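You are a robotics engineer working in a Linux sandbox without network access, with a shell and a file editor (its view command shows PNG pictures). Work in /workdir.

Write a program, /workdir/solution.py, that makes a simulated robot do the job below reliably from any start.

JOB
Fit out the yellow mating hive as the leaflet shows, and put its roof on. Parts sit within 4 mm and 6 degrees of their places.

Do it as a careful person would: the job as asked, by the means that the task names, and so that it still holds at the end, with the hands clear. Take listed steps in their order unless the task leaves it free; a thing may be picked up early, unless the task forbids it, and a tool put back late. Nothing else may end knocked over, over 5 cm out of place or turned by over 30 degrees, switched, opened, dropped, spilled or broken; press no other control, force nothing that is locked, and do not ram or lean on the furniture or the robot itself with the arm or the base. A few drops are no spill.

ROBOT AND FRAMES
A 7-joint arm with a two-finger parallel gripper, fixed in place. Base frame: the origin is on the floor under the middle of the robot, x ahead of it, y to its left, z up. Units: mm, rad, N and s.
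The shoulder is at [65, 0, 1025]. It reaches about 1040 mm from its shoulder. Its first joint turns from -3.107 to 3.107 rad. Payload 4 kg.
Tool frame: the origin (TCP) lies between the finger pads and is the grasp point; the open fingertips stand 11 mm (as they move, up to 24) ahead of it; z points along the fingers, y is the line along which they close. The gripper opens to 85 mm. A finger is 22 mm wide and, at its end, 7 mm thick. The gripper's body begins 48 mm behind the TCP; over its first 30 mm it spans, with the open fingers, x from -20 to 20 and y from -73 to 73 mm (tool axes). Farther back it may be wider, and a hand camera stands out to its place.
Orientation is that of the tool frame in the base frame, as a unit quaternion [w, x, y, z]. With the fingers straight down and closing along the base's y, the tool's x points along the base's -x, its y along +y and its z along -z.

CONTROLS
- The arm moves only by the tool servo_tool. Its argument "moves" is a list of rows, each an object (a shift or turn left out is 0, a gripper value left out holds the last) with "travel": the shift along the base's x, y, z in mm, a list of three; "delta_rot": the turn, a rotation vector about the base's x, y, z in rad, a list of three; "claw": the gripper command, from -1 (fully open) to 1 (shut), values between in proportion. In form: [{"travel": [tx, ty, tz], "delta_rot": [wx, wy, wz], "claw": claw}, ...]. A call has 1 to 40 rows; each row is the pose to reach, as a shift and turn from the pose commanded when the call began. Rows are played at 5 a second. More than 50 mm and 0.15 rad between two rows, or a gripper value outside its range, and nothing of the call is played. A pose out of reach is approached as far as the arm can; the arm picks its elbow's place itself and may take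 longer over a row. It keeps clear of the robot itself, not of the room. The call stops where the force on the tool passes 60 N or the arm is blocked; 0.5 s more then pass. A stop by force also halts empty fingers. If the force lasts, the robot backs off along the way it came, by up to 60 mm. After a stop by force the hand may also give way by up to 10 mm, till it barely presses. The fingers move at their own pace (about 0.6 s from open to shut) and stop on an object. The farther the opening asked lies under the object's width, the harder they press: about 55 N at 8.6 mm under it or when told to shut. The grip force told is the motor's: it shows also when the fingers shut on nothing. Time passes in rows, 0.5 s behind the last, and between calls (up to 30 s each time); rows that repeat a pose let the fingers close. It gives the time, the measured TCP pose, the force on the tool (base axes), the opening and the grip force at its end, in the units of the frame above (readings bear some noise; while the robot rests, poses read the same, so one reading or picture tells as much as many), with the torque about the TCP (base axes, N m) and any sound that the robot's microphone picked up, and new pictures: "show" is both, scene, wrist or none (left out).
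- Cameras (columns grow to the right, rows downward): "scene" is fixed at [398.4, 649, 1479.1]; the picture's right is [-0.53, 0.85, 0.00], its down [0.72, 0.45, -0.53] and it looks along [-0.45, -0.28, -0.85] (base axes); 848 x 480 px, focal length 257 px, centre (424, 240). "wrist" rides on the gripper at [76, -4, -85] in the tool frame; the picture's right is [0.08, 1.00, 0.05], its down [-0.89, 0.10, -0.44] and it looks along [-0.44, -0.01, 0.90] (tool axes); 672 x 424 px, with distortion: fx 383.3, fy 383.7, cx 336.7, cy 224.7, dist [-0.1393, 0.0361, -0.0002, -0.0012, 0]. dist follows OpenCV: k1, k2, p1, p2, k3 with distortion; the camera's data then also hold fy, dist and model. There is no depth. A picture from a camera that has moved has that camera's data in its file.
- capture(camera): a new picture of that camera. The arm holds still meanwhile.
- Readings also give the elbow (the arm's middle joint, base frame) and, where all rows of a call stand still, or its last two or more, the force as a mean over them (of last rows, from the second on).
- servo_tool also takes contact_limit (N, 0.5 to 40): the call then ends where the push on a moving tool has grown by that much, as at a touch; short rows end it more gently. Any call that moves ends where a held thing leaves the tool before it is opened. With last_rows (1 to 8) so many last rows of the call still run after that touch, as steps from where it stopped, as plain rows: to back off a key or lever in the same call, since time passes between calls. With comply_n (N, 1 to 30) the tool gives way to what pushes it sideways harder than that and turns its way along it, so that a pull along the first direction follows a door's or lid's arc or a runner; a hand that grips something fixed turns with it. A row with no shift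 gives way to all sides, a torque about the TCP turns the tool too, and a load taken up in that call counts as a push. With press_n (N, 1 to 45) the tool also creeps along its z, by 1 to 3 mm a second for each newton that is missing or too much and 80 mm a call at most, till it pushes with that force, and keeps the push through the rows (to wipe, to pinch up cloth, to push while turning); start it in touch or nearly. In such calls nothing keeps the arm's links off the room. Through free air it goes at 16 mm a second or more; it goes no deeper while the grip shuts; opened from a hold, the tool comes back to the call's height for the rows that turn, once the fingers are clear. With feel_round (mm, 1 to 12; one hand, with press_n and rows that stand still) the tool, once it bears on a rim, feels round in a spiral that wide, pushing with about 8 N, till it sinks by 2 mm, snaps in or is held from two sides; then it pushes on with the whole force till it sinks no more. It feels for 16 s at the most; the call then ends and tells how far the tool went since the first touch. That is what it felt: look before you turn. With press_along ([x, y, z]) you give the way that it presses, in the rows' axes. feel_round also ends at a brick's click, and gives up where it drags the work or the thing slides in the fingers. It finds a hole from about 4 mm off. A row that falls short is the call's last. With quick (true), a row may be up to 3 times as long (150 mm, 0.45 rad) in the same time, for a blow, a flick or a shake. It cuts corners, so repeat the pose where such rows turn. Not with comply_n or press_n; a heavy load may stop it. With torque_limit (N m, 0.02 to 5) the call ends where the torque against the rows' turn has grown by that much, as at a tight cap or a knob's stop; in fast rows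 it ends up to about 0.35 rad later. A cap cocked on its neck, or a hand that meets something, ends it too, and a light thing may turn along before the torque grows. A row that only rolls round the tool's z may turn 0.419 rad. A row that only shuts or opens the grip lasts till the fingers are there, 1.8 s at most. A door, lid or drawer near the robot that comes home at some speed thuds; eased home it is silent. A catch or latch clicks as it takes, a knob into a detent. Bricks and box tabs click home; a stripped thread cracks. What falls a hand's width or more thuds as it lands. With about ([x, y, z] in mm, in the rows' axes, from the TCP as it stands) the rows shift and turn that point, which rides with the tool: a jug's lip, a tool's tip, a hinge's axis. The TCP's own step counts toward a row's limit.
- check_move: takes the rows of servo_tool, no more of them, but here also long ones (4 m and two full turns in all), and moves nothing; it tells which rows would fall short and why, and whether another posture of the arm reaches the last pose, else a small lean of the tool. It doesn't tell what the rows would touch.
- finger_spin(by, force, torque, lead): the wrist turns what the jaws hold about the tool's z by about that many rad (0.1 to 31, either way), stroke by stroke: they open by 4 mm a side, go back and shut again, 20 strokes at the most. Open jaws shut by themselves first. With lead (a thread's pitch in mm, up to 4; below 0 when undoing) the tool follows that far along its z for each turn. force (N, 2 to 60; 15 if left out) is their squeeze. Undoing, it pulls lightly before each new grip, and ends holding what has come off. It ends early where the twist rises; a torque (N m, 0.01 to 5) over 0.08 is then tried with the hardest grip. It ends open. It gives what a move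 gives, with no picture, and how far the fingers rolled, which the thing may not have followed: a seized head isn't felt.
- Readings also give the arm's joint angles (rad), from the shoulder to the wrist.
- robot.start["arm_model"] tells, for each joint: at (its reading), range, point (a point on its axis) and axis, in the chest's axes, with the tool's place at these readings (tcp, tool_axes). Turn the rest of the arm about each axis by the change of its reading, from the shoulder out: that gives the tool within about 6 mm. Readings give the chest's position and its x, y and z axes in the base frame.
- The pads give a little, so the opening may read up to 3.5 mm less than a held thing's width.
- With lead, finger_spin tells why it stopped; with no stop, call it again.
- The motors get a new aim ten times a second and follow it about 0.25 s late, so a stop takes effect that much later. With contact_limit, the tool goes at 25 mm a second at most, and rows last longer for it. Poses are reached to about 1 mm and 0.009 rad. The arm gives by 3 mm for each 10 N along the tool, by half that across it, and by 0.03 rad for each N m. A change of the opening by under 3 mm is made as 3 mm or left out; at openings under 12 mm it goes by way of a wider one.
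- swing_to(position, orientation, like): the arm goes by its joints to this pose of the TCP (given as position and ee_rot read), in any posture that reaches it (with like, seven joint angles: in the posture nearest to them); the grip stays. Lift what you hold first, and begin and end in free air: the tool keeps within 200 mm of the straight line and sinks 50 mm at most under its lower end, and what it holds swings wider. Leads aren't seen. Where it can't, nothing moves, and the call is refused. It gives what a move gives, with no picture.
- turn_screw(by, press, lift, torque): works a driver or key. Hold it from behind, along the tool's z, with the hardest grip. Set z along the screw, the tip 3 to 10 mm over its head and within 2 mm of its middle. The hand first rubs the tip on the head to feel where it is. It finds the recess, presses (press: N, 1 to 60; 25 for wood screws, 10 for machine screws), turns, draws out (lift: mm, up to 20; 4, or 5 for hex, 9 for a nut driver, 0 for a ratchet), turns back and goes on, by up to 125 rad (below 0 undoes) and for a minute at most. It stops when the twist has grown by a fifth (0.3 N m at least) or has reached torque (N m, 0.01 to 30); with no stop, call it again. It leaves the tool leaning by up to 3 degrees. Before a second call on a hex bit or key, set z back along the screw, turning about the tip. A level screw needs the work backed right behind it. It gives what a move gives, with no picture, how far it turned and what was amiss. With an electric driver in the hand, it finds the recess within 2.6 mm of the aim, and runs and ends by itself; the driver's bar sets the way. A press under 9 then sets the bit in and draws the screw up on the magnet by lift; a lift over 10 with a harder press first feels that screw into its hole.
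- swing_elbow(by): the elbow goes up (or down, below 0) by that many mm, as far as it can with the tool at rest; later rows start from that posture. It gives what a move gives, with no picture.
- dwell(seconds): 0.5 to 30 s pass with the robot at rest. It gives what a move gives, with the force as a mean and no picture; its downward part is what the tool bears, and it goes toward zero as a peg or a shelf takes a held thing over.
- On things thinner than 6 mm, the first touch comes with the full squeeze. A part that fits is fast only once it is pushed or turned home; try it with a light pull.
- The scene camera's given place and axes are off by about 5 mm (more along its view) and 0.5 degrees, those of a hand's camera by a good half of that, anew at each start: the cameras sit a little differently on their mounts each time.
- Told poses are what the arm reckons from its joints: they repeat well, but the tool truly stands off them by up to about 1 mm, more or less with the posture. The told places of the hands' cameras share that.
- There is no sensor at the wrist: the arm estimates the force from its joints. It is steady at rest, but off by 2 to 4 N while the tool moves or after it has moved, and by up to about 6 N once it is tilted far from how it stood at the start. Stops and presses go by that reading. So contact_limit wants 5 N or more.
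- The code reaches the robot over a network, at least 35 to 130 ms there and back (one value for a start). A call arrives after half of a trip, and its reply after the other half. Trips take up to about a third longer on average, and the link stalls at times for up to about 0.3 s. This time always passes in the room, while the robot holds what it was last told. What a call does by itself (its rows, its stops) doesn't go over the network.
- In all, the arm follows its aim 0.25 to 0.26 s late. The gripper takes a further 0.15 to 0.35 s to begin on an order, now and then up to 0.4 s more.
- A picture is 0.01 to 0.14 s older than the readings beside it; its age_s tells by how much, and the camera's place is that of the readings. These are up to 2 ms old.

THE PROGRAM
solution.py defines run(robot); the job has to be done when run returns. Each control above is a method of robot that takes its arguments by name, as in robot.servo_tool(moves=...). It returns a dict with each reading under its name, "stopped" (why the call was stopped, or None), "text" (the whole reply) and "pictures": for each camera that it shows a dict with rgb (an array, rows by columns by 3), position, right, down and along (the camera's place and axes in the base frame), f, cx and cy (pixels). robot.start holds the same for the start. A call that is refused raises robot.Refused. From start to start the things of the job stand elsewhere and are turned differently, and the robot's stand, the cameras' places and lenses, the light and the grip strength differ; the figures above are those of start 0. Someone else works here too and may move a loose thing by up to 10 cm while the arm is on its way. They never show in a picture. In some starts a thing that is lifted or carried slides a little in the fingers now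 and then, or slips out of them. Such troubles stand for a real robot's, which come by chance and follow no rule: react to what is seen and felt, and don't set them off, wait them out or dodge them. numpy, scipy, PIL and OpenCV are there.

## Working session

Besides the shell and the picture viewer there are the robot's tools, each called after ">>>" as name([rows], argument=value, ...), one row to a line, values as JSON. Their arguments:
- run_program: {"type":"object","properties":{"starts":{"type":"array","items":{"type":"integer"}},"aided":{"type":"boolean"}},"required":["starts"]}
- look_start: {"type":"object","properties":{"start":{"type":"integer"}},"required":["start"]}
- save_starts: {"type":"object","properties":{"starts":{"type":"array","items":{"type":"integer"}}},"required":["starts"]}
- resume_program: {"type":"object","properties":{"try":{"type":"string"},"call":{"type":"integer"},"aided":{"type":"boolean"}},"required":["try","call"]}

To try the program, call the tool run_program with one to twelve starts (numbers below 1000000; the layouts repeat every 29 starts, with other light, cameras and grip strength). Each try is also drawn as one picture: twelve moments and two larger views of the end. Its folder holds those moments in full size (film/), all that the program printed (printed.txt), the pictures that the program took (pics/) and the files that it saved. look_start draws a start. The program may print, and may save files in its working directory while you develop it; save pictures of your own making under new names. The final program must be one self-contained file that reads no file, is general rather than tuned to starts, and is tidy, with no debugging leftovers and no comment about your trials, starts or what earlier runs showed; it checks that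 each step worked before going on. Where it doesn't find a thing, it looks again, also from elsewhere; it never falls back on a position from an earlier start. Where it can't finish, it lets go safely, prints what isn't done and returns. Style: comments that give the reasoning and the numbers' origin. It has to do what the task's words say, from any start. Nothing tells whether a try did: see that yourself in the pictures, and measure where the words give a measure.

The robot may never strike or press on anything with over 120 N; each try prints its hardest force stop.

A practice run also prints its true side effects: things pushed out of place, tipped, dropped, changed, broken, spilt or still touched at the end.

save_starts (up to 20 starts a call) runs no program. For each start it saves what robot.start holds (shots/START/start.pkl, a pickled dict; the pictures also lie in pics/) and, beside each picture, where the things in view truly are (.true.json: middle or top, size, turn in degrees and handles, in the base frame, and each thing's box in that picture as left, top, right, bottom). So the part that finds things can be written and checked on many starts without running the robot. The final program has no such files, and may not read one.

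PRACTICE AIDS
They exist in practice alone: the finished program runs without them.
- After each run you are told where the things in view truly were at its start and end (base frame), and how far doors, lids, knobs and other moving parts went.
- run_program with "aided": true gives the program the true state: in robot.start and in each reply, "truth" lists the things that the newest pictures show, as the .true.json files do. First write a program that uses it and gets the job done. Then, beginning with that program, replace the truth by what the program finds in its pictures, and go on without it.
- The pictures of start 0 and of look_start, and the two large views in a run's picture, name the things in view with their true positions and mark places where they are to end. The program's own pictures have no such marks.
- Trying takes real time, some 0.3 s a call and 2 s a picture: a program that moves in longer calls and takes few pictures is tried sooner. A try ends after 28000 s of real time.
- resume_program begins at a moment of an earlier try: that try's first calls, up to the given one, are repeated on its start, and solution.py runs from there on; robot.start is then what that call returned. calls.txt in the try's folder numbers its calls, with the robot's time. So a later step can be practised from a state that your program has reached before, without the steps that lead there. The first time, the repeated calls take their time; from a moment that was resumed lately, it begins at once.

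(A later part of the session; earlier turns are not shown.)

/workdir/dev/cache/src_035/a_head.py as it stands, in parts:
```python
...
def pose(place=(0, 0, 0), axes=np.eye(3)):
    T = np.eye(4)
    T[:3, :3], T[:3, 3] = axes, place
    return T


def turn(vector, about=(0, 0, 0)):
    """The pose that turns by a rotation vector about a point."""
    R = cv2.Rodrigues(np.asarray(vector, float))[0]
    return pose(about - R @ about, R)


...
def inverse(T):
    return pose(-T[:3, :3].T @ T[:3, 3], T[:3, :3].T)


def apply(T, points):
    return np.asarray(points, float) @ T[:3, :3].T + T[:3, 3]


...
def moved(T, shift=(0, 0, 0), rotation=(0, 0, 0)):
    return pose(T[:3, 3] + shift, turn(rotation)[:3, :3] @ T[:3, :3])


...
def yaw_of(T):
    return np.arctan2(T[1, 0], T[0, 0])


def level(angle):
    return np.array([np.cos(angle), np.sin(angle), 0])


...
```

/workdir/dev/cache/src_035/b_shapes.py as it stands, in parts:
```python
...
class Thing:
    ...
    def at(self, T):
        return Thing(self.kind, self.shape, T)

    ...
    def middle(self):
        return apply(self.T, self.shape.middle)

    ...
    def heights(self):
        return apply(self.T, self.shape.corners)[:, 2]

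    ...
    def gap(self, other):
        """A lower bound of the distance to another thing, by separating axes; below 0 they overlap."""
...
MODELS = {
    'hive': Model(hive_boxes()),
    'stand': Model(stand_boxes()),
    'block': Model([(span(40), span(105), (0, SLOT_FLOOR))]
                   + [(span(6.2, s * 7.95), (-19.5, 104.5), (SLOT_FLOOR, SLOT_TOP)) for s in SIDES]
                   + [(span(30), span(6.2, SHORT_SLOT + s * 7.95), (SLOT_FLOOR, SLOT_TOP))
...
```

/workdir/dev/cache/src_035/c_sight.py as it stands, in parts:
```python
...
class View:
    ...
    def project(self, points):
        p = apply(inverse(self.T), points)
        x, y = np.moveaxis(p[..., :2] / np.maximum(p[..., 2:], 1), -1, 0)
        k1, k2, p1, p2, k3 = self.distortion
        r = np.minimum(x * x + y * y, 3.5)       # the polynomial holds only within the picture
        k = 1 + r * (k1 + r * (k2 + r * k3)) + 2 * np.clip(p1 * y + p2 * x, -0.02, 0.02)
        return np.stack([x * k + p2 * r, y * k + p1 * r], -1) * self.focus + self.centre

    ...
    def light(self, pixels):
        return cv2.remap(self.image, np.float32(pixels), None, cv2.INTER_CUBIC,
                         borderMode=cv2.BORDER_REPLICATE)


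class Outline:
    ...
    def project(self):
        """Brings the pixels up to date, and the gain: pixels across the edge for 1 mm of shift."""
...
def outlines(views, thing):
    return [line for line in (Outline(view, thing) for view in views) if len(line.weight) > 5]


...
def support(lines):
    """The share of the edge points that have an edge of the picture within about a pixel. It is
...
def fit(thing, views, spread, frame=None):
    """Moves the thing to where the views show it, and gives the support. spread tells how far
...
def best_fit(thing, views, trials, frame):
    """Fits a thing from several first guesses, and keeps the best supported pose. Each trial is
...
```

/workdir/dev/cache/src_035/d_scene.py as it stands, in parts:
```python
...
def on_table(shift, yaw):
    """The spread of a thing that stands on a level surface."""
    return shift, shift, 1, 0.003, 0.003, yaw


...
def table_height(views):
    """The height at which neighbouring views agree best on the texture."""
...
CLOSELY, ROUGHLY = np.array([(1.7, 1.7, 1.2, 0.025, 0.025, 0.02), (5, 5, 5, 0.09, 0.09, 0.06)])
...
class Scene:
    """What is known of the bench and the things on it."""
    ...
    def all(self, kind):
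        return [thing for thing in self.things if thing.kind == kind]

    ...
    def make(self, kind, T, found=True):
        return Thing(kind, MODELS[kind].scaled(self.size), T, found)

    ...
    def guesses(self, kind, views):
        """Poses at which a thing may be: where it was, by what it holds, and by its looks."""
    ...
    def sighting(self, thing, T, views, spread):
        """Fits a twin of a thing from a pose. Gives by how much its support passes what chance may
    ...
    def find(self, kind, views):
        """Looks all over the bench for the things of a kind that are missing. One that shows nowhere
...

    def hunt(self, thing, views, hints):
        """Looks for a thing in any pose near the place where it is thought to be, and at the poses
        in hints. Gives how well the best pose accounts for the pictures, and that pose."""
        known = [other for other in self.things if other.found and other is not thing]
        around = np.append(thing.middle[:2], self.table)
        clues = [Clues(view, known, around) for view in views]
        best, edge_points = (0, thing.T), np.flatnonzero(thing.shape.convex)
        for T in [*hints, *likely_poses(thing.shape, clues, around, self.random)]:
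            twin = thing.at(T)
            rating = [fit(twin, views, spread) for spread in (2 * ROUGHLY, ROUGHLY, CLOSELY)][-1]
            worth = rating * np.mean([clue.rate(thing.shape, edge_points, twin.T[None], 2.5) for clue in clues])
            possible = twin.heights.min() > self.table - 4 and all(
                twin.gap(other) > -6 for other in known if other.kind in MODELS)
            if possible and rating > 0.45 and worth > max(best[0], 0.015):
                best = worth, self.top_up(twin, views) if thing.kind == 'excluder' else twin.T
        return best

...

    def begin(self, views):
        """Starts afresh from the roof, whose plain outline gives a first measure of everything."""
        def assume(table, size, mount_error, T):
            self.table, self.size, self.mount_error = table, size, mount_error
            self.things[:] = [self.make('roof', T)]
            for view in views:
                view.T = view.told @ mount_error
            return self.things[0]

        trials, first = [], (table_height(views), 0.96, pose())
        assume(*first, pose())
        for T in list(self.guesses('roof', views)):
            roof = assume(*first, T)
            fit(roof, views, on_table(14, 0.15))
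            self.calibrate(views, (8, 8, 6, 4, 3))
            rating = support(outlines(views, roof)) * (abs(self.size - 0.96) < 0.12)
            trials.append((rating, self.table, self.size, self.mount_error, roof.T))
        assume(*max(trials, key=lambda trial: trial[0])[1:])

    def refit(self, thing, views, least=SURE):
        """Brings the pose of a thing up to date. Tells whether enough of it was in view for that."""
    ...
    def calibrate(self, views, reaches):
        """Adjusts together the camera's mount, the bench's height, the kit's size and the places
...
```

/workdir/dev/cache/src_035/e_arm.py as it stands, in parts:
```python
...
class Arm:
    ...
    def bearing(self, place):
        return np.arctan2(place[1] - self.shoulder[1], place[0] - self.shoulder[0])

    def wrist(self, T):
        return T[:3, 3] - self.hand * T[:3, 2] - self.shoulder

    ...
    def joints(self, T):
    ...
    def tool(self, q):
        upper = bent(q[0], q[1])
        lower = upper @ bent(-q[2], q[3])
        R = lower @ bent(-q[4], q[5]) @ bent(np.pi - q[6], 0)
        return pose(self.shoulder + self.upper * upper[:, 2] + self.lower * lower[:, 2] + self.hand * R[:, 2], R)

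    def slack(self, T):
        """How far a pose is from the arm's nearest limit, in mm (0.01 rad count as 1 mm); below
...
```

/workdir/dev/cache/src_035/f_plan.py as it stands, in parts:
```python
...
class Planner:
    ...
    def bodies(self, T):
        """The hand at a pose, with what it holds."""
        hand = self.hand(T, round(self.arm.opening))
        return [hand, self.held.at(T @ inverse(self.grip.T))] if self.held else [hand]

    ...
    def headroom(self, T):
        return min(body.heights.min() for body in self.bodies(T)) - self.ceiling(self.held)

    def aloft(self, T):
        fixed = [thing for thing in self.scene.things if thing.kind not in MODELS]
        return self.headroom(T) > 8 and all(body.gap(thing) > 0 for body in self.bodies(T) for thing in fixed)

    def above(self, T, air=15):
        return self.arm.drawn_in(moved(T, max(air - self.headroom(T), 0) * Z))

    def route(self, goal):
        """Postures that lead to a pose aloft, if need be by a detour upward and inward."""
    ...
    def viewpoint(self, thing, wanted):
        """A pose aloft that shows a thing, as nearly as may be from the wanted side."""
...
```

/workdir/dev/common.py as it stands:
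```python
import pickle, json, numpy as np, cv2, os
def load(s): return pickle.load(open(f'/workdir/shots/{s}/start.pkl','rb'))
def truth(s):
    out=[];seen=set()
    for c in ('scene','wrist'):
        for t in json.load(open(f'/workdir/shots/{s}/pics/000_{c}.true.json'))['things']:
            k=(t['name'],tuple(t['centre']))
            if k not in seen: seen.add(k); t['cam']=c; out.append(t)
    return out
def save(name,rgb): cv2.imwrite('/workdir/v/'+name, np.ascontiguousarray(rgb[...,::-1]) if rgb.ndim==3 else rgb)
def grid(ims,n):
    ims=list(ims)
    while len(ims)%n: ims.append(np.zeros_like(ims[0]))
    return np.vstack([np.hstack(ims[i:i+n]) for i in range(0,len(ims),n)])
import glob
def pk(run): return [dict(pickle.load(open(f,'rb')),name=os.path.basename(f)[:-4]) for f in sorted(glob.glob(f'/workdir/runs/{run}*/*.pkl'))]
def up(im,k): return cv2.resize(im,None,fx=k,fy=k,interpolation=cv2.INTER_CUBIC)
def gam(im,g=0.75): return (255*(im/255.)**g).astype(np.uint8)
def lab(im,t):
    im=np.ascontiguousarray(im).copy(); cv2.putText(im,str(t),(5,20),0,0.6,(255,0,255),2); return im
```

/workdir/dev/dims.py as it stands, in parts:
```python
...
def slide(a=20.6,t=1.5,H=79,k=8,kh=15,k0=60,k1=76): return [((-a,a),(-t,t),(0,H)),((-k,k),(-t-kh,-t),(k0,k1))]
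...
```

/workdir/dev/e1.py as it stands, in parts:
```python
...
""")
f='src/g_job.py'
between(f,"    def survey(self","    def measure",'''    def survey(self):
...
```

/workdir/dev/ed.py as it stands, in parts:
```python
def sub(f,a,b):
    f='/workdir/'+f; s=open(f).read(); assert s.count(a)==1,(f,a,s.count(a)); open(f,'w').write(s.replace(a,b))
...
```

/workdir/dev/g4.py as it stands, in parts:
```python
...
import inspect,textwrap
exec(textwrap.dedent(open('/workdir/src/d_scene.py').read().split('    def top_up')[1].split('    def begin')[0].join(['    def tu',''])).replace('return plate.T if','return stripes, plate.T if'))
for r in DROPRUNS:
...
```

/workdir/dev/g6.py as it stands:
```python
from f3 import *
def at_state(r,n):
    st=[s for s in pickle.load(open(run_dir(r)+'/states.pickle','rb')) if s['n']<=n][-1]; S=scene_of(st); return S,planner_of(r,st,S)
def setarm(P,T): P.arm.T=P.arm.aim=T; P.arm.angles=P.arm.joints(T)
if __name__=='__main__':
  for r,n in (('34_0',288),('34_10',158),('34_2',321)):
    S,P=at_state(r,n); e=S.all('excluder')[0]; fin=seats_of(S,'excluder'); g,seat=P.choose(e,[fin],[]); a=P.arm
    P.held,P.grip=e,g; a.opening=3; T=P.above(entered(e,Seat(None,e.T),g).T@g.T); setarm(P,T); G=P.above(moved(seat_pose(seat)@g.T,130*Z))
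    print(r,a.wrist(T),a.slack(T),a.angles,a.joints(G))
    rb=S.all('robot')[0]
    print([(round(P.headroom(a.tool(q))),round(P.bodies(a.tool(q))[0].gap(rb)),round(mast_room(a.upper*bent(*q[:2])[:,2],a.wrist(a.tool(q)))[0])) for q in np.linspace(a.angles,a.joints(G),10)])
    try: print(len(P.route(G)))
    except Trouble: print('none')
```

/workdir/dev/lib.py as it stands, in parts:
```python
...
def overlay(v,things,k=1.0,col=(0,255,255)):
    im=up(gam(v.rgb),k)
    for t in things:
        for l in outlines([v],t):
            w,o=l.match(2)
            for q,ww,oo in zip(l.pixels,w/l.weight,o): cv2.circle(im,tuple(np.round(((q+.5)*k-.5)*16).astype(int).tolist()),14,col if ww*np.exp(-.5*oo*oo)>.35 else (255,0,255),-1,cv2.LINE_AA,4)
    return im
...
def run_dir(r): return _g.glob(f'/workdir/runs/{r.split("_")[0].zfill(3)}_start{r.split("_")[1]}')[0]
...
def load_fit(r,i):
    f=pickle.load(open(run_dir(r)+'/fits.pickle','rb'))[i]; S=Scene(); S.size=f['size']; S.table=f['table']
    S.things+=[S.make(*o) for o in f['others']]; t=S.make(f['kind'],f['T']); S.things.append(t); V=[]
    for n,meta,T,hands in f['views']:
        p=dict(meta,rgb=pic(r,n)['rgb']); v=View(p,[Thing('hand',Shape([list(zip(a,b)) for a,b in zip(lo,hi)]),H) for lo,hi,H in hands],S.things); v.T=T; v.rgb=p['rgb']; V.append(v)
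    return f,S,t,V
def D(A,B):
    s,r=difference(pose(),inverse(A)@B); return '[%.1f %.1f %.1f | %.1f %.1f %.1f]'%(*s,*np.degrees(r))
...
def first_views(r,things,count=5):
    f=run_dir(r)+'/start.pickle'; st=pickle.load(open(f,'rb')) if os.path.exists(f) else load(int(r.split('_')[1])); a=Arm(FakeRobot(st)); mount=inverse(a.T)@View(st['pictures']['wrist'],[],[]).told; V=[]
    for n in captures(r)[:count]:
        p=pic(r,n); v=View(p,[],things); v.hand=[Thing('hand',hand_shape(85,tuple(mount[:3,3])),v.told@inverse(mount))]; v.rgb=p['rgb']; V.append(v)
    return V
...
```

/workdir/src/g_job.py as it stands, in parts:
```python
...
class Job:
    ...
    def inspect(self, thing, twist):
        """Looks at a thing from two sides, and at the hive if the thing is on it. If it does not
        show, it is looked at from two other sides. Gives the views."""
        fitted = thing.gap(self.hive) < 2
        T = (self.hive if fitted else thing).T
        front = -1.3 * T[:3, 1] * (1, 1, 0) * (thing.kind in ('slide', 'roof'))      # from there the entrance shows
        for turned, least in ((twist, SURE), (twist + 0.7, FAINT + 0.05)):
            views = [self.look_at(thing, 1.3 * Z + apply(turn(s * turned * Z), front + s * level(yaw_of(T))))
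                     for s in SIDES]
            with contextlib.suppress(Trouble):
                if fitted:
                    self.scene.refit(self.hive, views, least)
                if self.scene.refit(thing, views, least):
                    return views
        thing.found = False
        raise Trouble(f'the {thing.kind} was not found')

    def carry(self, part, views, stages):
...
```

View /workdir/v/a.png

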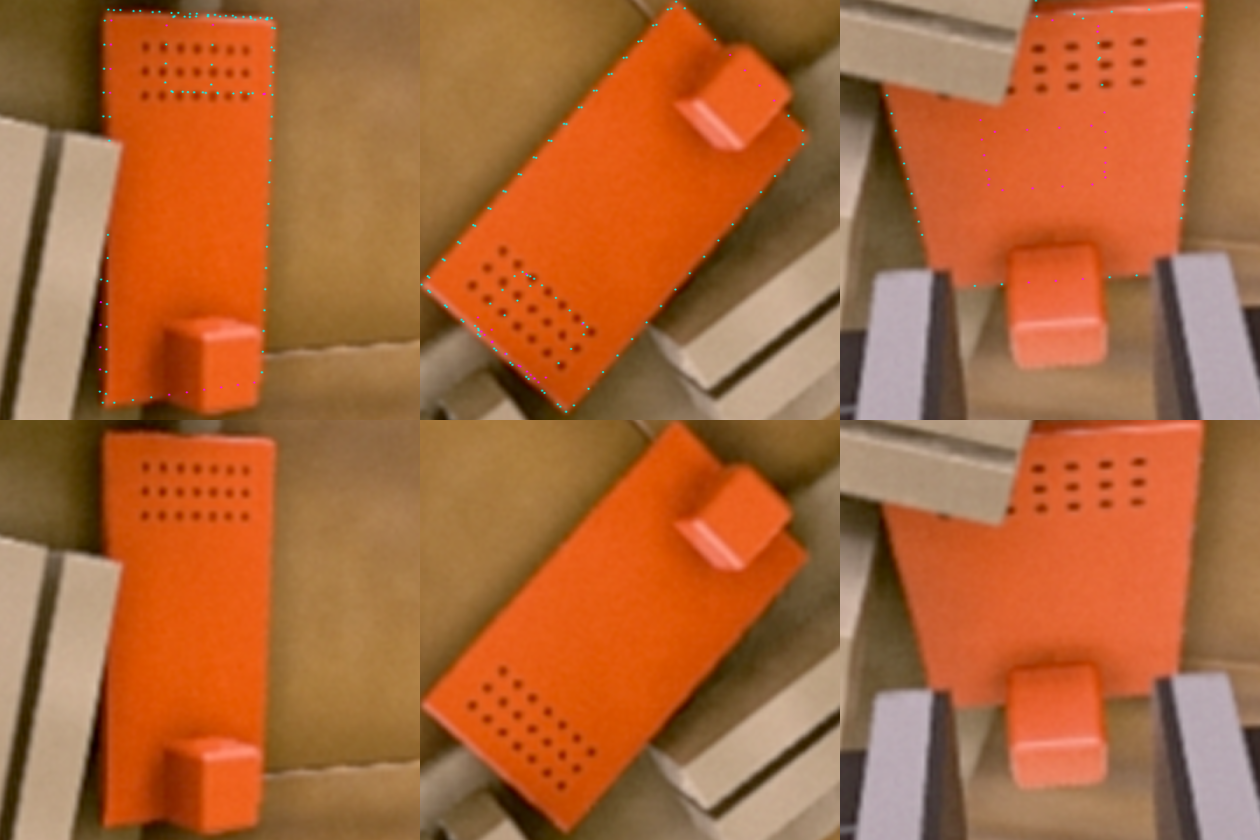

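```bash
cd /workdir/dev && export OMP_NUM_THREADS=1 && cat > h1.py <<'E'
from lib import *
import sys
for d in sorted(glob.glob('/workdir/runs/035_start*'))+sorted(glob.glob('/workdir/runs/03[0-3]_start*')):
    r=d.split('/')[-1].replace('start',''); r=str(int(r.split('_')[0]))+'_'+r.split('_')[1]
    try: F=pickle.load(open(d+'/fits.pickle','rb'))
    except Exception: continue
    idx=[i for i,f in enumerate(F) if f['kind']=='slide' and len(f['trials'])==4][:7]
    out=[]
    for i in idx:
        f,S,t,V=load_fit(r,i); T=t.T; R=[fit(t,V,CLOSELY)]
        for ax in np.eye(3):
            t.T=T@turn(np.pi*ax,42*S.size*Z); R.append([fit(t,V,s) for s in (CLOSELY,)][-1])
        out.append('%.2f/%+.2f%s'%(R[0],max(R[1:])-R[0],'xyz'[np.argmax(R[1:])]))
    if out: print(r,*out)
E
python h1.py
```

```text
35_58 0.71/-0.02y 0.79/-0.01y 0.75/-0.02y 0.79/-0.05y 0.55/-0.09x 0.69/-0.11y 0.68/+0.06x
35_68 0.69/-0.06y 0.74/-0.02y 0.74/+0.01x 0.78/-0.08x 0.77/-0.01x
35_72 0.80/-0.04y 0.83/-0.02y 0.79/-0.03y 0.76/+0.01y 0.68/+0.04x 0.74/-0.05x 0.75/-0.03x
35_73 0.76/-0.01y 0.77/-0.06y 0.47/-0.00y 0.56/-0.02y 0.69/-0.05x 0.71/-0.13x 0.75/-0.05x
35_74 0.75/-0.02y 0.74/-0.04y 0.70/-0.05y 0.72/-0.07y 0.70/-0.07x 0.73/-0.10y 0.72/-0.01x
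35_75 0.65/-0.01y 0.68/-0.02y 0.67/-0.01y 0.74/-0.03y 0.66/-0.16x 0.72/-0.11x 0.70/-0.02x
35_76 0.61/+0.11y 0.61/+0.11y 0.55/+0.17y 0.59/+0.12z 0.57/+0.13y 0.59/+0.13x 0.57/+0.15y
35_77 0.74/-0.01y 0.75/-0.00y 0.63/+0.06x 0.63/-0.03y 0.74/-0.00x
35_78 0.66/-0.01y 0.60/+0.02y 0.68/+0.03x 0.71/+0.07x 0.68/-0.06x 0.60/-0.02z 0.64/+0.04x
35_79 0.70/-0.09y 0.70/-0.02y 0.62/-0.02x 0.61/-0.00x 0.69/-0.01x 0.65/-0.04x 0.60/+0.04x
35_80 0.59/-0.00y 0.50/-0.03y 0.65/-0.06x 0.62/-0.03x 0.74/+0.03x
35_81 0.76/-0.01y 0.74/+0.01y 0.63/+0.10x 0.67/-0.04x 0.64/-0.01x
```

```bash
cd /workdir && sh dev/lg.sh 035 7[2579] | cut -c1-1200; grep -n "TROUBLE" -B12 runs/035_start75/log.txt | grep -v "swin" | cut -c1-230 | tail -22
```

```text
== 72 |ex >h hold(-2,-0,-6|4) -1 |fe >h !!SLIP!! hunt0(.21 o4 T0 e1 T0) >h 1 |fr >h 4 |fr >h -1 |fr >h -0 |sl >b hold(-0,-0,-5|0) 22 22 22 22 22 22 22 22 22 23 22 23 21 22 !!the slide stops 22 mm above its place!! 1 >b 0 >h 0 |cr >h hold(0,-1,-10|0) -1 |ro >h -0 END real 891 cpu 110 calls 457
== 75 !!the hive was not found!! |ex >h 0 |fe >h 0 |fr >h 4 |fr >h -0 |fr >h 0 |sl >b <#206 out of reach, approached as far as the arm can: row 2 (row 2: the arm would> !!the arm fell short of its aim!! 0 >b 1 >h -0 |cr >h 0 |ro >h -0 END real 808 cpu 101 calls 375
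== 77 |ex >h 0 |fe >h 0 |fr >h 5 |fr >h -1 |fr >h -1 |sl >b -0 !!the arm has no free way there!! >h -1 |cr >h -1 |ro >h -0 END real 693 cpu 76 calls 308
== 79 |ex >h hold(-5,-0,-6|2) 3 |fe >h hold(-0,-0,-3|-0) 0 |fr >h 5 |fr >h -0 |fr >h -0 |sl >b !!SLIP!! hunt0(.14 o35 T89 e1 T90) >N(48+33) 1 >h hold(-2,0,-0|4) 0 |cr >h !!SLIP!! hunt1( o2 T0 e1 T0) >h !!fit56 crown board r.take 0.78(230) 0.83(230) 0.08(180) ERR 53.2,38.7,-0.4/1.2!! update(crown board False 0.13 moved 0) hunt2( o67 T1 e1 T0) >h !!SLIP!! hunt3( o1 T0 e0 T0) >h 3 2 2 |ro >h -1 END real 989 cpu 154 calls 455
1-   #1 t1 play [  128.   445.  1044.] e [-0.  -0.1 -0.3] [ 0.1  2.   1.9] F [0.1, 0.3, 0.2] w 85.2
9:TROUBLE the hive was not found
--
250-   #196 t487 play [-150.  527.  802.] e [ 0.  -0.2 -0.2] [ 1.6  0.5 -4.2] F [-1.9, 1.3, 0.2] w 65.2
251-  fit42 slide r.take [181, 186, 197] 0.77(75) 0.47(68) 0.75(93) [0.0 0.1 -0.1 | -0.0 0.2 -0.0] ERR -0.4,-0.2,0.7/0.1 tilt 76
252-   #198 t489 play [-157.  534.  794.] e [ 0.4  0.  -0.4] [ 1.1  1.2  2.9] F [-2.2, -0.3, -1.0] w 65.2
253-   #199 t492 play [-175.  550.  774.] e [ 0.1 -0.4  0.3] [ 3.1  1.3  1.5] F [-2.1, 0.8, -1.9] w 65.2
254-   #200 t494 grip [-176.  551.  774.] e [-0.1  0.   0.6] [ 5.4  2.4  1. ] F [-4.0, 1.8, 1.7] w 40.8
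255-   #201 t495 play [-175.  550.  800.] e [ 0.2 -0.4  0.7] [-0.3 -0.2  1. ] F [-1.9, 0.7, -1.2] w 40.8
256-PUT cpu 84
257-   #202 t500 play [-175.  550.  906.] e [ 0.4 -0.2  0.1] [-0.3 -0.2  1. ] F [-1.8, 0.5, -1.3] w 40.8
259-   #204 t503 play [-161.  611.  949.] e [ 0.   0.3 -0.2] [ 1.8 -1.3  0.4] F [-2.3, 0.0, -0.3] w 40.8
260-   #205 t505 play [-146.  654.  958.] e [-0.3  0.3  0.3] [ 1.6  3.4  1.9] F [-2.0, 0.3, 1.4] w 40.8
261-   #206 t508 play [-138.  670.  963.] e [ -8.1 -16.   -5.6] [-40.  132.3 -34.4] F [-2.2, -1.5, 0.1] w 40.8 out of reach, approached as far as the arm can: row 2 (row 2: the arm would meet the robot's body; short by 6.0 mm and 
262:TROUBLE the arm fell short of its aim
```

```bash
cd /workdir/dev && export OMP_NUM_THREADS=1 && cat > h2.py <<'E'
from lib import *
ims=[]
for r in ['35_58','35_68','35_72','35_73','35_75','35_76','35_78','35_80','35_81','35_79']:
    F=pickle.load(open(run_dir(r)+'/fits.pickle','rb'))
    idx=[i for i,f in enumerate(F) if f['kind']=='slide' and len(f['trials'])==4 and len(f['views'])==2][:2]
    for i in idx:
        f,S,t,V=load_fit(r,i)
        for v in V:
            y=1.5*np.sign(apply(inverse(t.T),v.T[:3,3])[1])
            xs,zs=np.meshgrid(np.arange(-30,30,.5),np.arange(95,-10,-.5))
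            P=apply(t.T,S.size*np.dstack([xs,xs*0+y,zs]))
            ims.append(gam(np.uint8(np.clip(v.light(v.project(P)),0,255))))
save('a.png',grid(ims,10))
E
python h2.py
```

```text
(no output)
```

View /workdir/v/a.png

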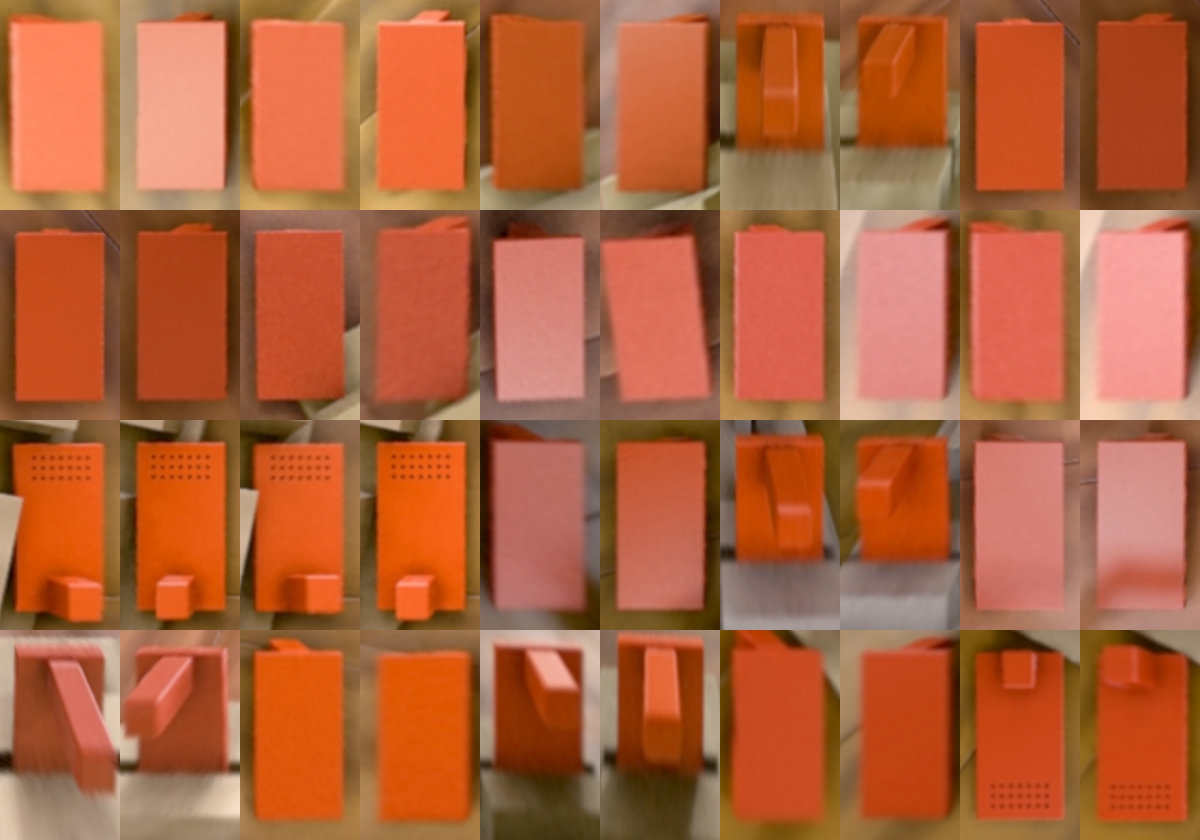

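```bash
cd /workdir && cat dev/ed.py; sed -n 257,262p runs/035_start75/log.txt | cut -c1-420; sed -n 200,208p runs/035_start75/calls.txt | cut -c1-500; echo; grep -n "no free way" -B14 -A6 runs/035_start77/log.txt | cut -c1-160; cat dev/f3.py | head -30
```

```text
def sub(f,a,b):
    f='/workdir/'+f; s=open(f).read(); assert s.count(a)==1,(f,a,s.count(a)); open(f,'w').write(s.replace(a,b))
def between(f,a,b,new):
    f='/workdir/'+f; s=open(f).read(); assert s.count(a)==1,(f,a,s.count(a)); i=s.index(a); j=s.index(b,i) if b else len(s); open(f,'w').write(s[:i]+new+s[j:])
   #202 t500 play [-175.  550.  906.] e [ 0.4 -0.2  0.1] [-0.3 -0.2  1. ] F [-1.8, 0.5, -1.3] w 40.8
   #203 t502 swin [-175.  551.  946.] e [ 0.4  0.1  0.5] [-1.9  2.7  3.6] F [-1.0, -0.3, -1.7] w 40.8
   #204 t503 play [-161.  611.  949.] e [ 0.   0.3 -0.2] [ 1.8 -1.3  0.4] F [-2.3, 0.0, -0.3] w 40.8
   #205 t505 play [-146.  654.  958.] e [-0.3  0.3  0.3] [ 1.6  3.4  1.9] F [-2.0, 0.3, 1.4] w 40.8
   #206 t508 play [-138.  670.  963.] e [ -8.1 -16.   -5.6] [-40.  132.3 -34.4] F [-2.2, -1.5, 0.1] w 40.8 out of reach, approached as far as the arm can: row 2 (row 2: the arm would meet the robot's body; short by 6.0 mm and 0.052 rad)
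TROUBLE the arm fell short of its aim
200 493.6 s servo_tool
201 495.3 s servo_tool
202 500.2 s servo_tool
203 501.8 s swing_to
204 503.3 s servo_tool
205 504.7 s servo_tool
206 508.0 s servo_tool
207 508.9 s servo_tool
208 510.5 s servo_tool

250-  hold [0.1 -0.2 -0.2 | 0.0 -0.0 0.0] total [0.1 -0.2 -0.2 | 0.0 -0.0 0.0]
251-  fit44 block r.look [190] 0.37(8) [0.3 -0.1 -0.0 | -0.0 -0.0 0.0] ERR 0.0,-0.1,0.4/-0.5 tilt 0
252-   #191 t454 play [ 357.  517.  845.] e [-0.1  0.3 -0.1] [ 1.7 -0.6  0.1] F [3.5, -2.8, -0.9] w 42.0
253-  fit45 slide c._ [192] 0.68(84) [0.0 0.1 0.0 | 0.1 0.0 0.0] ERR -0.5,-0.3,-0.1/-0.4 tilt 0
254-  hold [-0.0 0.0 0.1 | -0.0 0.1 0.0] total [0.1 -0.1 -0.1 | 0.0 0.0 0.0]
255-  fit46 block r.look [192] 0.88(126) [0.2 0.3 -0.2 | -0.0 -0.0 0.1] ERR 0.4,0.1,0.2/-0.3 tilt 0
256-   #193 t456 play [ 358.  517.  841.] e [ 0.  -0.2  0.4] [ 3.1  0.1 -1.1] F [5.2, -2.7, -1.2] w 42.0
257-   #194 t460 play [ 358.  517.  816.] e [  0.1   0.4  11.8] [ 3.1  0.1 -1.1] F [3.6, -4.2, 0.6] w 42.0 stopped in row 16: TOUCH
258-  height -0.2 [ 0.  0.]
259-WITHDRAW cpu 63
260-   #195 t461 grip [ 358.  517.  816.] e [ 0.1  0.4  0. ] [ 3.1  0.1 -1.1] F [3.7, -4.2, 0.1] w 53.2
261-   #196 t464 play [ 315.  508.  828.] e [ 0.1  0.1  0.5] [ 3.1  0.1 -1.1] F [5.0, -3.5, -1.8] w 53.2
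262-   #197 t468 play [ 315.  508.  909.] e [-0.2  0.3 -0.1] [ 3.1  0.1 -1.1] F [3.7, -2.0, -2.9] w 53.2
263-   #198 t469 grip [ 315.  508.  909.] e [-0.2  0.3 -0.2] [ 3.1  0.1 -1.1] F [3.5, -2.0, -3.0] w 85.2
264:TROUBLE the arm has no free way there
265-TAKE_STOCK slide cpu 63
266-PUT_BACK cpu 63
267-   #199 t470 grip [ 315.  508.  909.] e [-0.2  0.3 -0.2] [ 3.1  0.1 -1.1] F [3.4, -1.9, -3.0] w 85.2
268-   #200 t475 swin [  62.  802.  991.] e [-0.3  0.3  0.4] [ 0.9 -0.9  3.6] F [2.1, -2.3, -1.9] w 85.2
269-   #201 t479 swin [  128.   630.  1090.] e [ 0.3 -0.5 -0.5] [ 5.1  0.3  2.3] F [-1.8, -1.1, -1.7] w 85.2
270-   #203 t481 swin [  352.   478.  1085.] e [ 0.1 -0.4  0.9] [ 1.4 -1.2  0.8] F [-0.2, -1.3, 0.8] w 85.2
from lib import *
import sys,time
H={**pickle.load(open('cache/hunt0.pk','rb')),**pickle.load(open('cache/hunt1.pk','rb'))}
def fallen(r,i):
    f=seeks(r)[i]; S=scene_of(dict(f,things=H[r,i])); t=S.things[f['index']]; h=S.all('hive')[0]; k=S.size
    if t.kind=='excluder':
        V=views_of(r,f['views'],S); T=S.top_up(t,V); assert np.allclose(T,S.top_up(t.at(T),V)); t.T=T
    for j in range(i): S.things[seeks(r)[j]['index']].T=h.T@pose((0,0,10))
    if t.kind in ('crown board','roof'):
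        for u in S.things:
            if u.kind in ('frame','slide'): u.T=h.T@pose((0,0,10))
    if t.kind=='frame':
        for u in S.things:
            if u.kind in ('feeder','excluder'): u.T=h.T@pose((68*k if u.kind=='feeder' else 28*k,0,10))
    S.things[:]=[u for u in S.things if u.found or u.kind!='block']
    S.places,lo,hi,T=pickle.load(open('cache/bench.pk','rb'))[r]; S.bench=Thing('bench',Shape([list(zip(lo[0],hi[0]))]),T)
    return S,planner_of(r,f,S),t
def seats_of(S,kind):
    h=S.all('hive')[0]; k=S.size; p,d,drop={'frame':((-40,0,22),94,7),'excluder':((28,0,10),106,0),'feeder':((68,0,10),106,0),'crown board':((0,0,110),6,0),'roof':((0,0,102),14,0)}[kind]
    L=[Seat(h,standing(k*np.array(p),y),d*k,drop=drop) for y in (0,np.pi)]
    return L
if __name__=='__main__':
  for r in DROPRUNS[int(sys.argv[2])::2]:
    for i in eval(sys.argv[1]):
        S,P,t=fallen(r,i); t0=time.time(); fin=seats_of(S,t.kind); here=P.present_seat(t)
        row=[r,i,t.kind[:5],'far%.0f tilt%.0f low%.0f hind%.1f'%(np.linalg.norm((t.middle-P.arm.shoulder)[:2]),np.degrees(np.arccos(np.clip(t.T[2,2],-1,1))),t.heights.min()-S.table,P.hindrance(t))]+([here.aside.round(),'%.1f'%P.hindrance(t,here.aside)] if here.aside.any() else [])
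        paths=[t.T]
        for _ in range(8):
            g,seat=P.choose(t,[fin]+[P.clearings(t)]*2*(t.kind!='excluder'))
            if not g:
```

```bash
cd /workdir/dev && export OMP_NUM_THREADS=1 && cat > h3.py <<'E'
from lib import *
r='35_75'
S=Scene(); V=first_views(r,S.things); S.begin(V); print(S.table,S.size,S.things[0].middle, support(outlines(V,S.things[0])))
for kind in ('crown board','hive'):
    S.things.append(S.make(kind,pose(),found=False))
    t=S.things[-1]
    print(kind,[(round(m,2),tw.middle[:2].round()) for m,tw in (S.sighting(t,T,V,on_table(14,.15)) for T in S.guesses(kind,V))])
    S.find(kind,V); S.calibrate(V,(4,3,2)); print(S.table,S.size,D(pose(),S.mount_error))
save('a.png',grid([overlay(v,[t for t in S.things if t.found],.7) for v in V],3))
E
python h3.py; grep -A12 MEASURED ../runs/035_start75/log.txt | cut -c1-150
```

```text
752.3018046811943 0.9739773745066246 [562.06 344.77 778.11] 0.513029178897574
crown board [(np.float64(-0.16), array([10., 11.])), (np.float64(-0.27), array([-50., 370.])), (np.float64(0.0), array([457., 209.])), (np.float64(-0.25), array([398., 197.])), (np.float64(-0.11), array([ 76., 592.])), (np.float64(-0.24), array([502., 652.])), (np.float64(-0.26), array([456., 149.]))]
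751.7178516826347 0.9712290422639727 [2.0 -0.9 0.0 | 0.0 -0.6 -0.2]
hive [(np.float64(-0.15), array([ 9., -7.])), (np.float64(-0.06), array([277., 424.])), (np.float64(-0.07), array([248., 429.])), (np.float64(-0.21), array([121., 620.])), (np.float64(-0.23), array([110., 618.])), (np.float64(-0.17), array([138., 568.])), (np.float64(-0.17), array([130., 545.])), (np.float64(-0.22), array([ 97., 632.])), (np.float64(-0.21), array([ 69., 643.])), (-1, array([560., 324.])), (-1, array([544., 300.])), (np.float64(-0.25), array([464., 206.])), (np.float64(-0.28), array([439., 183.]))]
750.2605005120726 0.9711984356143838 [1.6 -0.8 0.5 | -0.0 -0.4 -0.1]
MEASURED table 746.9 size 0.9254 (207.3) mount [-1.2 1.5 1.0 | 0.2 0.0 -0.1] 
   roof [ 566.1  335.9  771.4] 148 ERR 0.1,-0.1,0.4/-0.5 tilt 0 
   crown board [ 455.3  204.   755.9] 140 ERR 0.3,-0.0,-0.1/0.3 tilt 0 
   hive [ 280.   417.1  800.6] 81 ERR -0.0,0.1,-0.4/-0.1 tilt 0 
   frame [ 148.6  556.3  808.1] 152 ERR 0.6,0.3,0.1/0.0 tilt 0 
   frame [ 103.1  580.   807.9] 152 ERR 0.1,0.0,-0.1/0.1 tilt 0 
   frame [  58.   604.1  808. ] 152 ERR 0.0,0.1,0.0/-0.1 tilt 0 
   stand [ 103.2  580.1  795.1] 152 ERR 0.2,0.1,0.1/0.1 tilt 0 
   feeder [ 620.9  141.3  789.7] 61 ERR 0.9,0.3,0.7/-0.1 tilt 0 
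   excluder [   3.5  733.3  796.7] 140 ERR -1.5,2.3,-0.3/-0.2 tilt 1 
   block [-20.5 702.5 759.7] -40  
   slide [-201.3  574.2  750.7] 45 ERR -0.3,0.2,0.7/-2.9 tilt 76 
   leaflet [ 411.1  749.1  891.9] -49 ERR 6.1,9.1,20.9/0.2 tilt 0 
```

View /workdir/v/a.png

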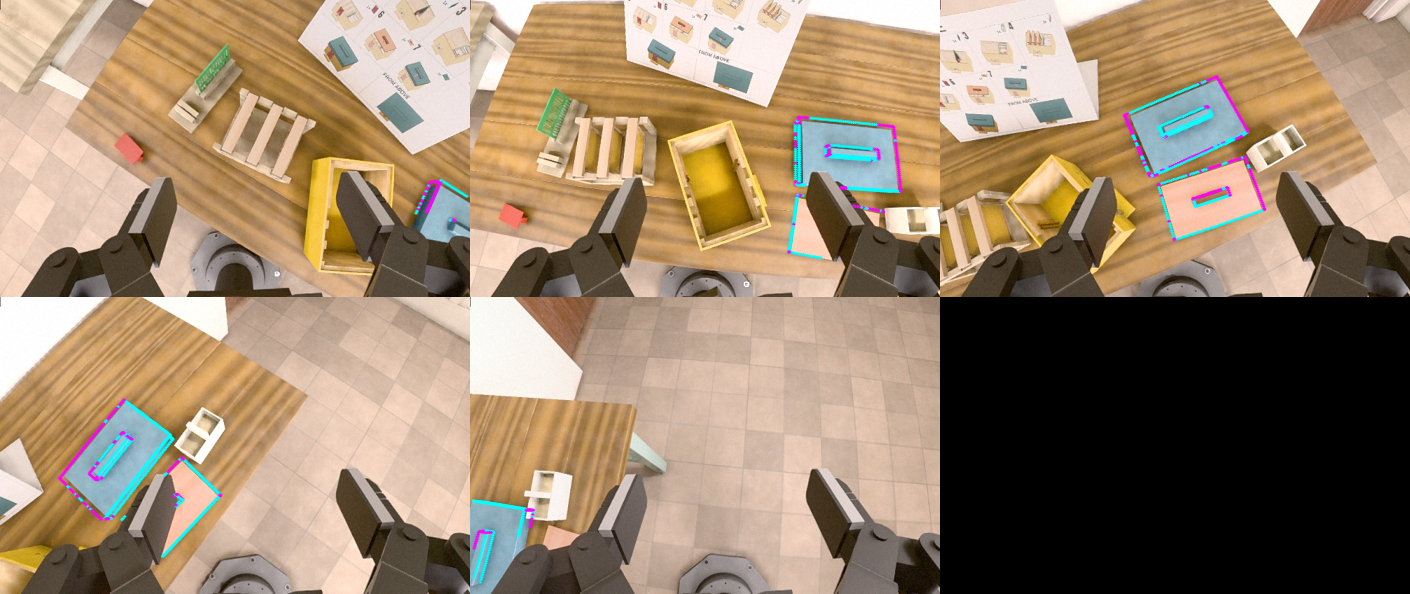

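```bash
cd /workdir/dev && export OMP_NUM_THREADS=1 && python - <<'E'
from ed import *
sub('src/d_scene.py','''        trials, first = [], (table_height(views), 0.96, pose())
        assume(*first, pose())
        for T in list(self.guesses('roof', views)):
            roof = assume(*first, T)
''','''        trials, table = [], table_height(views)
        assume(table, 0.96, pose(), pose())
        for T, size in itertools.product(self.guesses('roof', views), (0.93, 0.96, 0.99)):
            roof = assume(table, size, pose(), T)
''')
sub('src/d_scene.py','''            possible = twin.heights.min() > self.table - 4 and all(
                twin.gap(other) > -6 for other in known if other.kind in MODELS)
            if possible and rating > 0.45 and worth > max(best[0], 0.015):''','''            if self.possible(thing, twin.T) and rating > 0.45 and worth > max(best[0], 0.015):''')
sub('src/d_scene.py','''    def hunt(self, thing, views, hints):''','''    def possible(self, thing, T):
        """Whether a thing has room at a pose, allowing for the errors of the fits."""
        twin = thing.at(T)
        return twin.heights.min() > self.table - 4 and all(
            twin.gap(other) > -6 for other in self.things if other.found and other.kind in MODELS and other is not thing)

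    def hunt(self, thing, views, hints):''')
sub('src/d_scene.py','''    def begin(self, views):''','''    def find_knob(self, slide, views):
        """The slide's plate looks the same end for end and face down, so a rough fit may have the knob
        at the wrong place. Where the knob shows, the right pose has about 0.1 more support."""
        mirrored = [slide.T @ turn(np.pi * axis, slide.shape.middle * Z) for axis in (X, Y, Z)]
        trials = [(slide.T, [CLOSELY], 0)] + [(T, [CLOSELY], 0.05) for T in mirrored if self.possible(slide, T)]
        best_fit(slide, views, trials, pose(slide.middle))

    def begin(self, views):''')
sub('src/g_job.py','''                if self.scene.refit(thing, views, least):
                    return views
''','''                if self.scene.refit(thing, views, least):
                    if thing.kind == 'slide' and thing.T[2, 2] < 0.9:
                        self.scene.find_knob(thing, views)
                    return views
''')
E
cat > h4.py <<'E'
from g6 import *
f,S,t,V=load_fit('35_76',40); T=t.T; S.find_knob(t,V); print(D(T,t.T))
S,P=at_state('35_77',198); a=P.arm; st=S.all('slide')[0]
F=pickle.load(open(run_dir('35_77')+'/fits.pickle','rb'))[45]; T=F['views'][0][2]@inverse(S.mount_error)@inverse(P.mount)
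st.T=moved(st.T,-29*Z); T=pose((315,508,909),T[:3,:3]); setarm(P,T); a.opening=85
print(a.angles,T[:3,2],a.wrist(T),P.aloft(T))
TT=st.T; front=-1.3*TT[:3,1]*(1,1,0); G=P.above(P.viewpoint(st,1.3*Z+front-level(yaw_of(TT)))); print(G[:3,3],G[:3,2],a.joints(G),P.aloft(G))
fixed=[t for t in S.things if t.kind not in MODELS]
for q in np.linspace(a.angles,a.joints(G),20): U=a.tool(q); print(round(P.headroom(U)),[round(P.bodies(U)[0].gap(t)) for t in fixed],end='; ')
try: print(P.route(G))
except Trouble as e: print(e)
for rise,inward in ((40,0),(80,40),(130,80),(190,0)):
    det=[P.above(moved(U,-inward*level(a.bearing(U[:3,3]))),15+rise) for U in (T,G)]; print(rise,[round(a.slack(U)) for U in det],[a.joints(U) for U in det])
    stops=[a.angles]+[a.joints(U) for U in det if a.slack(U)>-10]+[a.joints(G)]
    for x,y in zip(stops,stops[1:]): print('  ',min(round(P.headroom(a.tool(q))) for q in np.linspace(x,y,20)),[min(round(P.bodies(a.tool(q))[0].gap(t)) for q in np.linspace(x,y,20)) for t in fixed])
E
python h4.py; sed -n 243,250p ../runs/035_start75/log.txt | cut -c1-200;  sed -n 263,285p ../runs/035_start75/log.txt | cut -c1-130
```

```text
[-0.0 -0.1 78.9 | -0.3 180.0 0.1]
[ 1.57  0.92 -0.13  1.85 -1.52 -1.38  0.39] [ 0.95  0.19 -0.26] [-37.9  447.86 -36.55] True
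[457.   442.61 963.92] [-0.37  0.31 -0.87] [ 0.59  0.84 -0.    0.97 -0.49  1.5  -0.55] True
15 [194, 183]; 0 [183, 201]; -10 [173, 220]; -26 [164, 238]; -37 [155, 253]; -42 [147, 266]; -42 [138, 275]; -39 [128, 277]; -33 [116, 279]; -25 [103, 306]; -16 [88, 333]; -7 [70, 359]; 2 [51, 350]; 11 [239, 336]; 20 [234, 322]; 29 [221, 352]; 38 [211, 329]; 50 [212, 339]; 63 [209, 338]; 80 [209, 315]; the arm has no free way there
40 [60, 49] [array([ 1.56,  0.83, -0.14,  1.85, -1.54, -1.38,  0.48]), array([ 0.59,  0.84, -0.  ,  0.97, -0.49,  1.5 , -0.55])]
   15 [194, 183]
   1 [57, 183]
   80 [209, 315]
80 [21, 54] [array([ 1.6 ,  0.7 , -0.15,  1.96,  1.55,  1.4 , -2.65]), array([ 0.58,  0.72,  0.  ,  1.14, -0.49,  1.45, -0.51])]
   -142 [194, 117]
   5 [46, 148]
   80 [209, 294]
130 [27, 48] [array([ 1.5 ,  0.57, -0.37,  2.04,  1.5 ,  1.54, -2.59]), array([ 0.56,  0.59,  0.  ,  1.22, -0.48,  1.51, -0.52])]
   -112 [194, 93]
   55 [46, 112]
   80 [209, 302]
190 [51, 16] [array([ 1.41,  0.56, -0.36,  1.76,  1.55,  1.49, -2.28]), array([ 0.59,  0.82,  0.  ,  0.6 , -0.51,  1.84, -0.73])]
   -73 [194, 173]
   108 [43, 176]
   80 [209, 315]
   #190 t472 swin [-10. 616. 915.] e [-0.2 -0.1 -0.1] [-1.4 -0.1  0.6] F [0.3, 0.4, -1.0] w 85.2
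   #191 t475 swin [  87.  611.  959.] e [ 0.3  0.3 -0.6] [ 1.2  2.1 -0. ] F [-0.3, -1.1, 0.4] w 85.2
  fit41 block r.inspect [189, 192] 0.82(374) 0.64(316) [-0.3 0.0 0.3 | -0.0 0.0 -0.3] ERR 0.3,-0.3,-0.1/0.4 tilt 0
TAKE slide cpu 84
   #193 t477 grip [  86.  611.  960.] e [-0.1  0.2  0.5] [-0.5 -0.1  1.8] F [-0.7, 0.2, -0.2] w 65.2
   #194 t480 swin [ 103.  635.  904.] e [ 0.4 -0.1 -0. ] [-0.2 -1.7 -1.2] F [-1.4, 0.6, 0.0] w 65.2
   #195 t483 swin [-150.  527.  898.] e [-0.3 -0.1  0.2] [ 4.8  1.2 -3. ] F [-2.1, -0.1, 0.0] w 65.2
   #196 t487 play [-150.  527.  802.] e [ 0.  -0.2 -0.2] [ 1.6  0.5 -4.2] F [-1.9, 1.3, 0.2] w 65.2
TAKE_STOCK slide cpu 84
PUT_BACK cpu 84
   #207 t509 grip [-138.  670.  963.] e [ 0.  0.  0.] [-0.4  0.7 -1.8] F [-2.0, -1.4, -0.1] w 40.8
PUT cpu 84
   #208 t510 play [-50. 690. 964.] e [-1.1  0.   0.6] [ 3.8 -4.2 -1.7] F [-2.8, 0.6, 0.9] w 40.8
   #209 t514 swin [-99. 702. 987.] e [ 0.3 -0.5 -0.4] [ 2.1 -0.4  0.6] F [-2.8, -0.9, -1.4] w 40.8
   #210 t517 swin [-138.  670.  972.] e [ 0.1  0.3  0.3] [-2.5 -0.2  0.5] F [-0.9, -1.2, -1.5] w 40.8
   #211 t518 play [-145.  657.  965.] e [-0.4  0.3  0.7] [-0.9  2.5  4.7] F [-2.1, 0.6, 0.3] w 40.8
   #212 t519 play [-153.  630.  959.] e [ 0.6  0.6  0. ] [-2.1 -0.4 -4.1] F [-2.2, 1.4, -1.0] w 40.8
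   #213 t520 play [-164.  594.  952.] e [ 0.6  0.1 -0.3] [-0.8  2.5  0.1] F [-0.6, -0.7, -1.5] w 40.8
   #214 t522 play [-175.  550.  945.] e [ 0.2 -0.5 -0.1] [-1.6  4.4 -0.8] F [-1.9, -0.9, -1.9] w 40.8
   #215 t524 swin [-176.  551.  906.] e [-0.3 -0.1  0.3] [ 4.2  2.2  2.7] F [-0.6, 1.1, -0.4] w 40.8
   #216 t530 play [-175.  551.  782.] e [ 0.3 -0.1 -0.6] [ 1.1  1.5  1.5] F [-2.7, -1.7, -1.4] w 40.8
   #217 t531 play [-176.  551.  779.] e [ 0.1 -0.1  0.1] [ 2.5  2.9  3.5] F [-2.1, -0.1, -1.1] w 40.8
   #218 t532 play [-176.  551.  774.] e [-0.1  0.3 12. ] [ 2.8  0.9  0.7] F [-1.2, -0.3, -1.0] w 40.8 stopped in row 6: TOUCH
  height 0.0 [ 0  0]
WITHDRAW cpu 84
   #219 t534 grip [-176.  551.  774.] e [-0.1  0.3  0. ] [ 1.7  3.2  1.8] F [-1.0, -0.1, -1.0] w 52.0
   #220 t536 play [-149.  528.  802.] e [ 0.2  0.3 -0.4] [ 3.4  2.5  1. ] F [-2.2, 0.8, -2.2] w 52.0
   #221 t540 play [-149.  527.  900.] e [ 0.2 -0.1 -0.1] [ 2.8  0.9  0.7] F [-2.5, -0.2, -2.0] w 52.0
   #222 t542 grip [-149.  527.  900.] e [ 0.2 -0.2 -0. ] [ 2.8  0.9  0.7] F [-2.6, 0.4, -2.3] w 85.2
   #223 t542 grip [-149.  527.  900.] e [ 0.2 -0.2 -0.1] [ 2.8  0.9  0.7] F [-2.6, 0.1, -2.2] w 85.2
   #224 t545 swin [  146.   624.  1013.] e [ 0.5  0.1 -0. ] [ 2.6 -2.1  3.7] F [-0.7, -1.0, -0.1] w 85.2
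```

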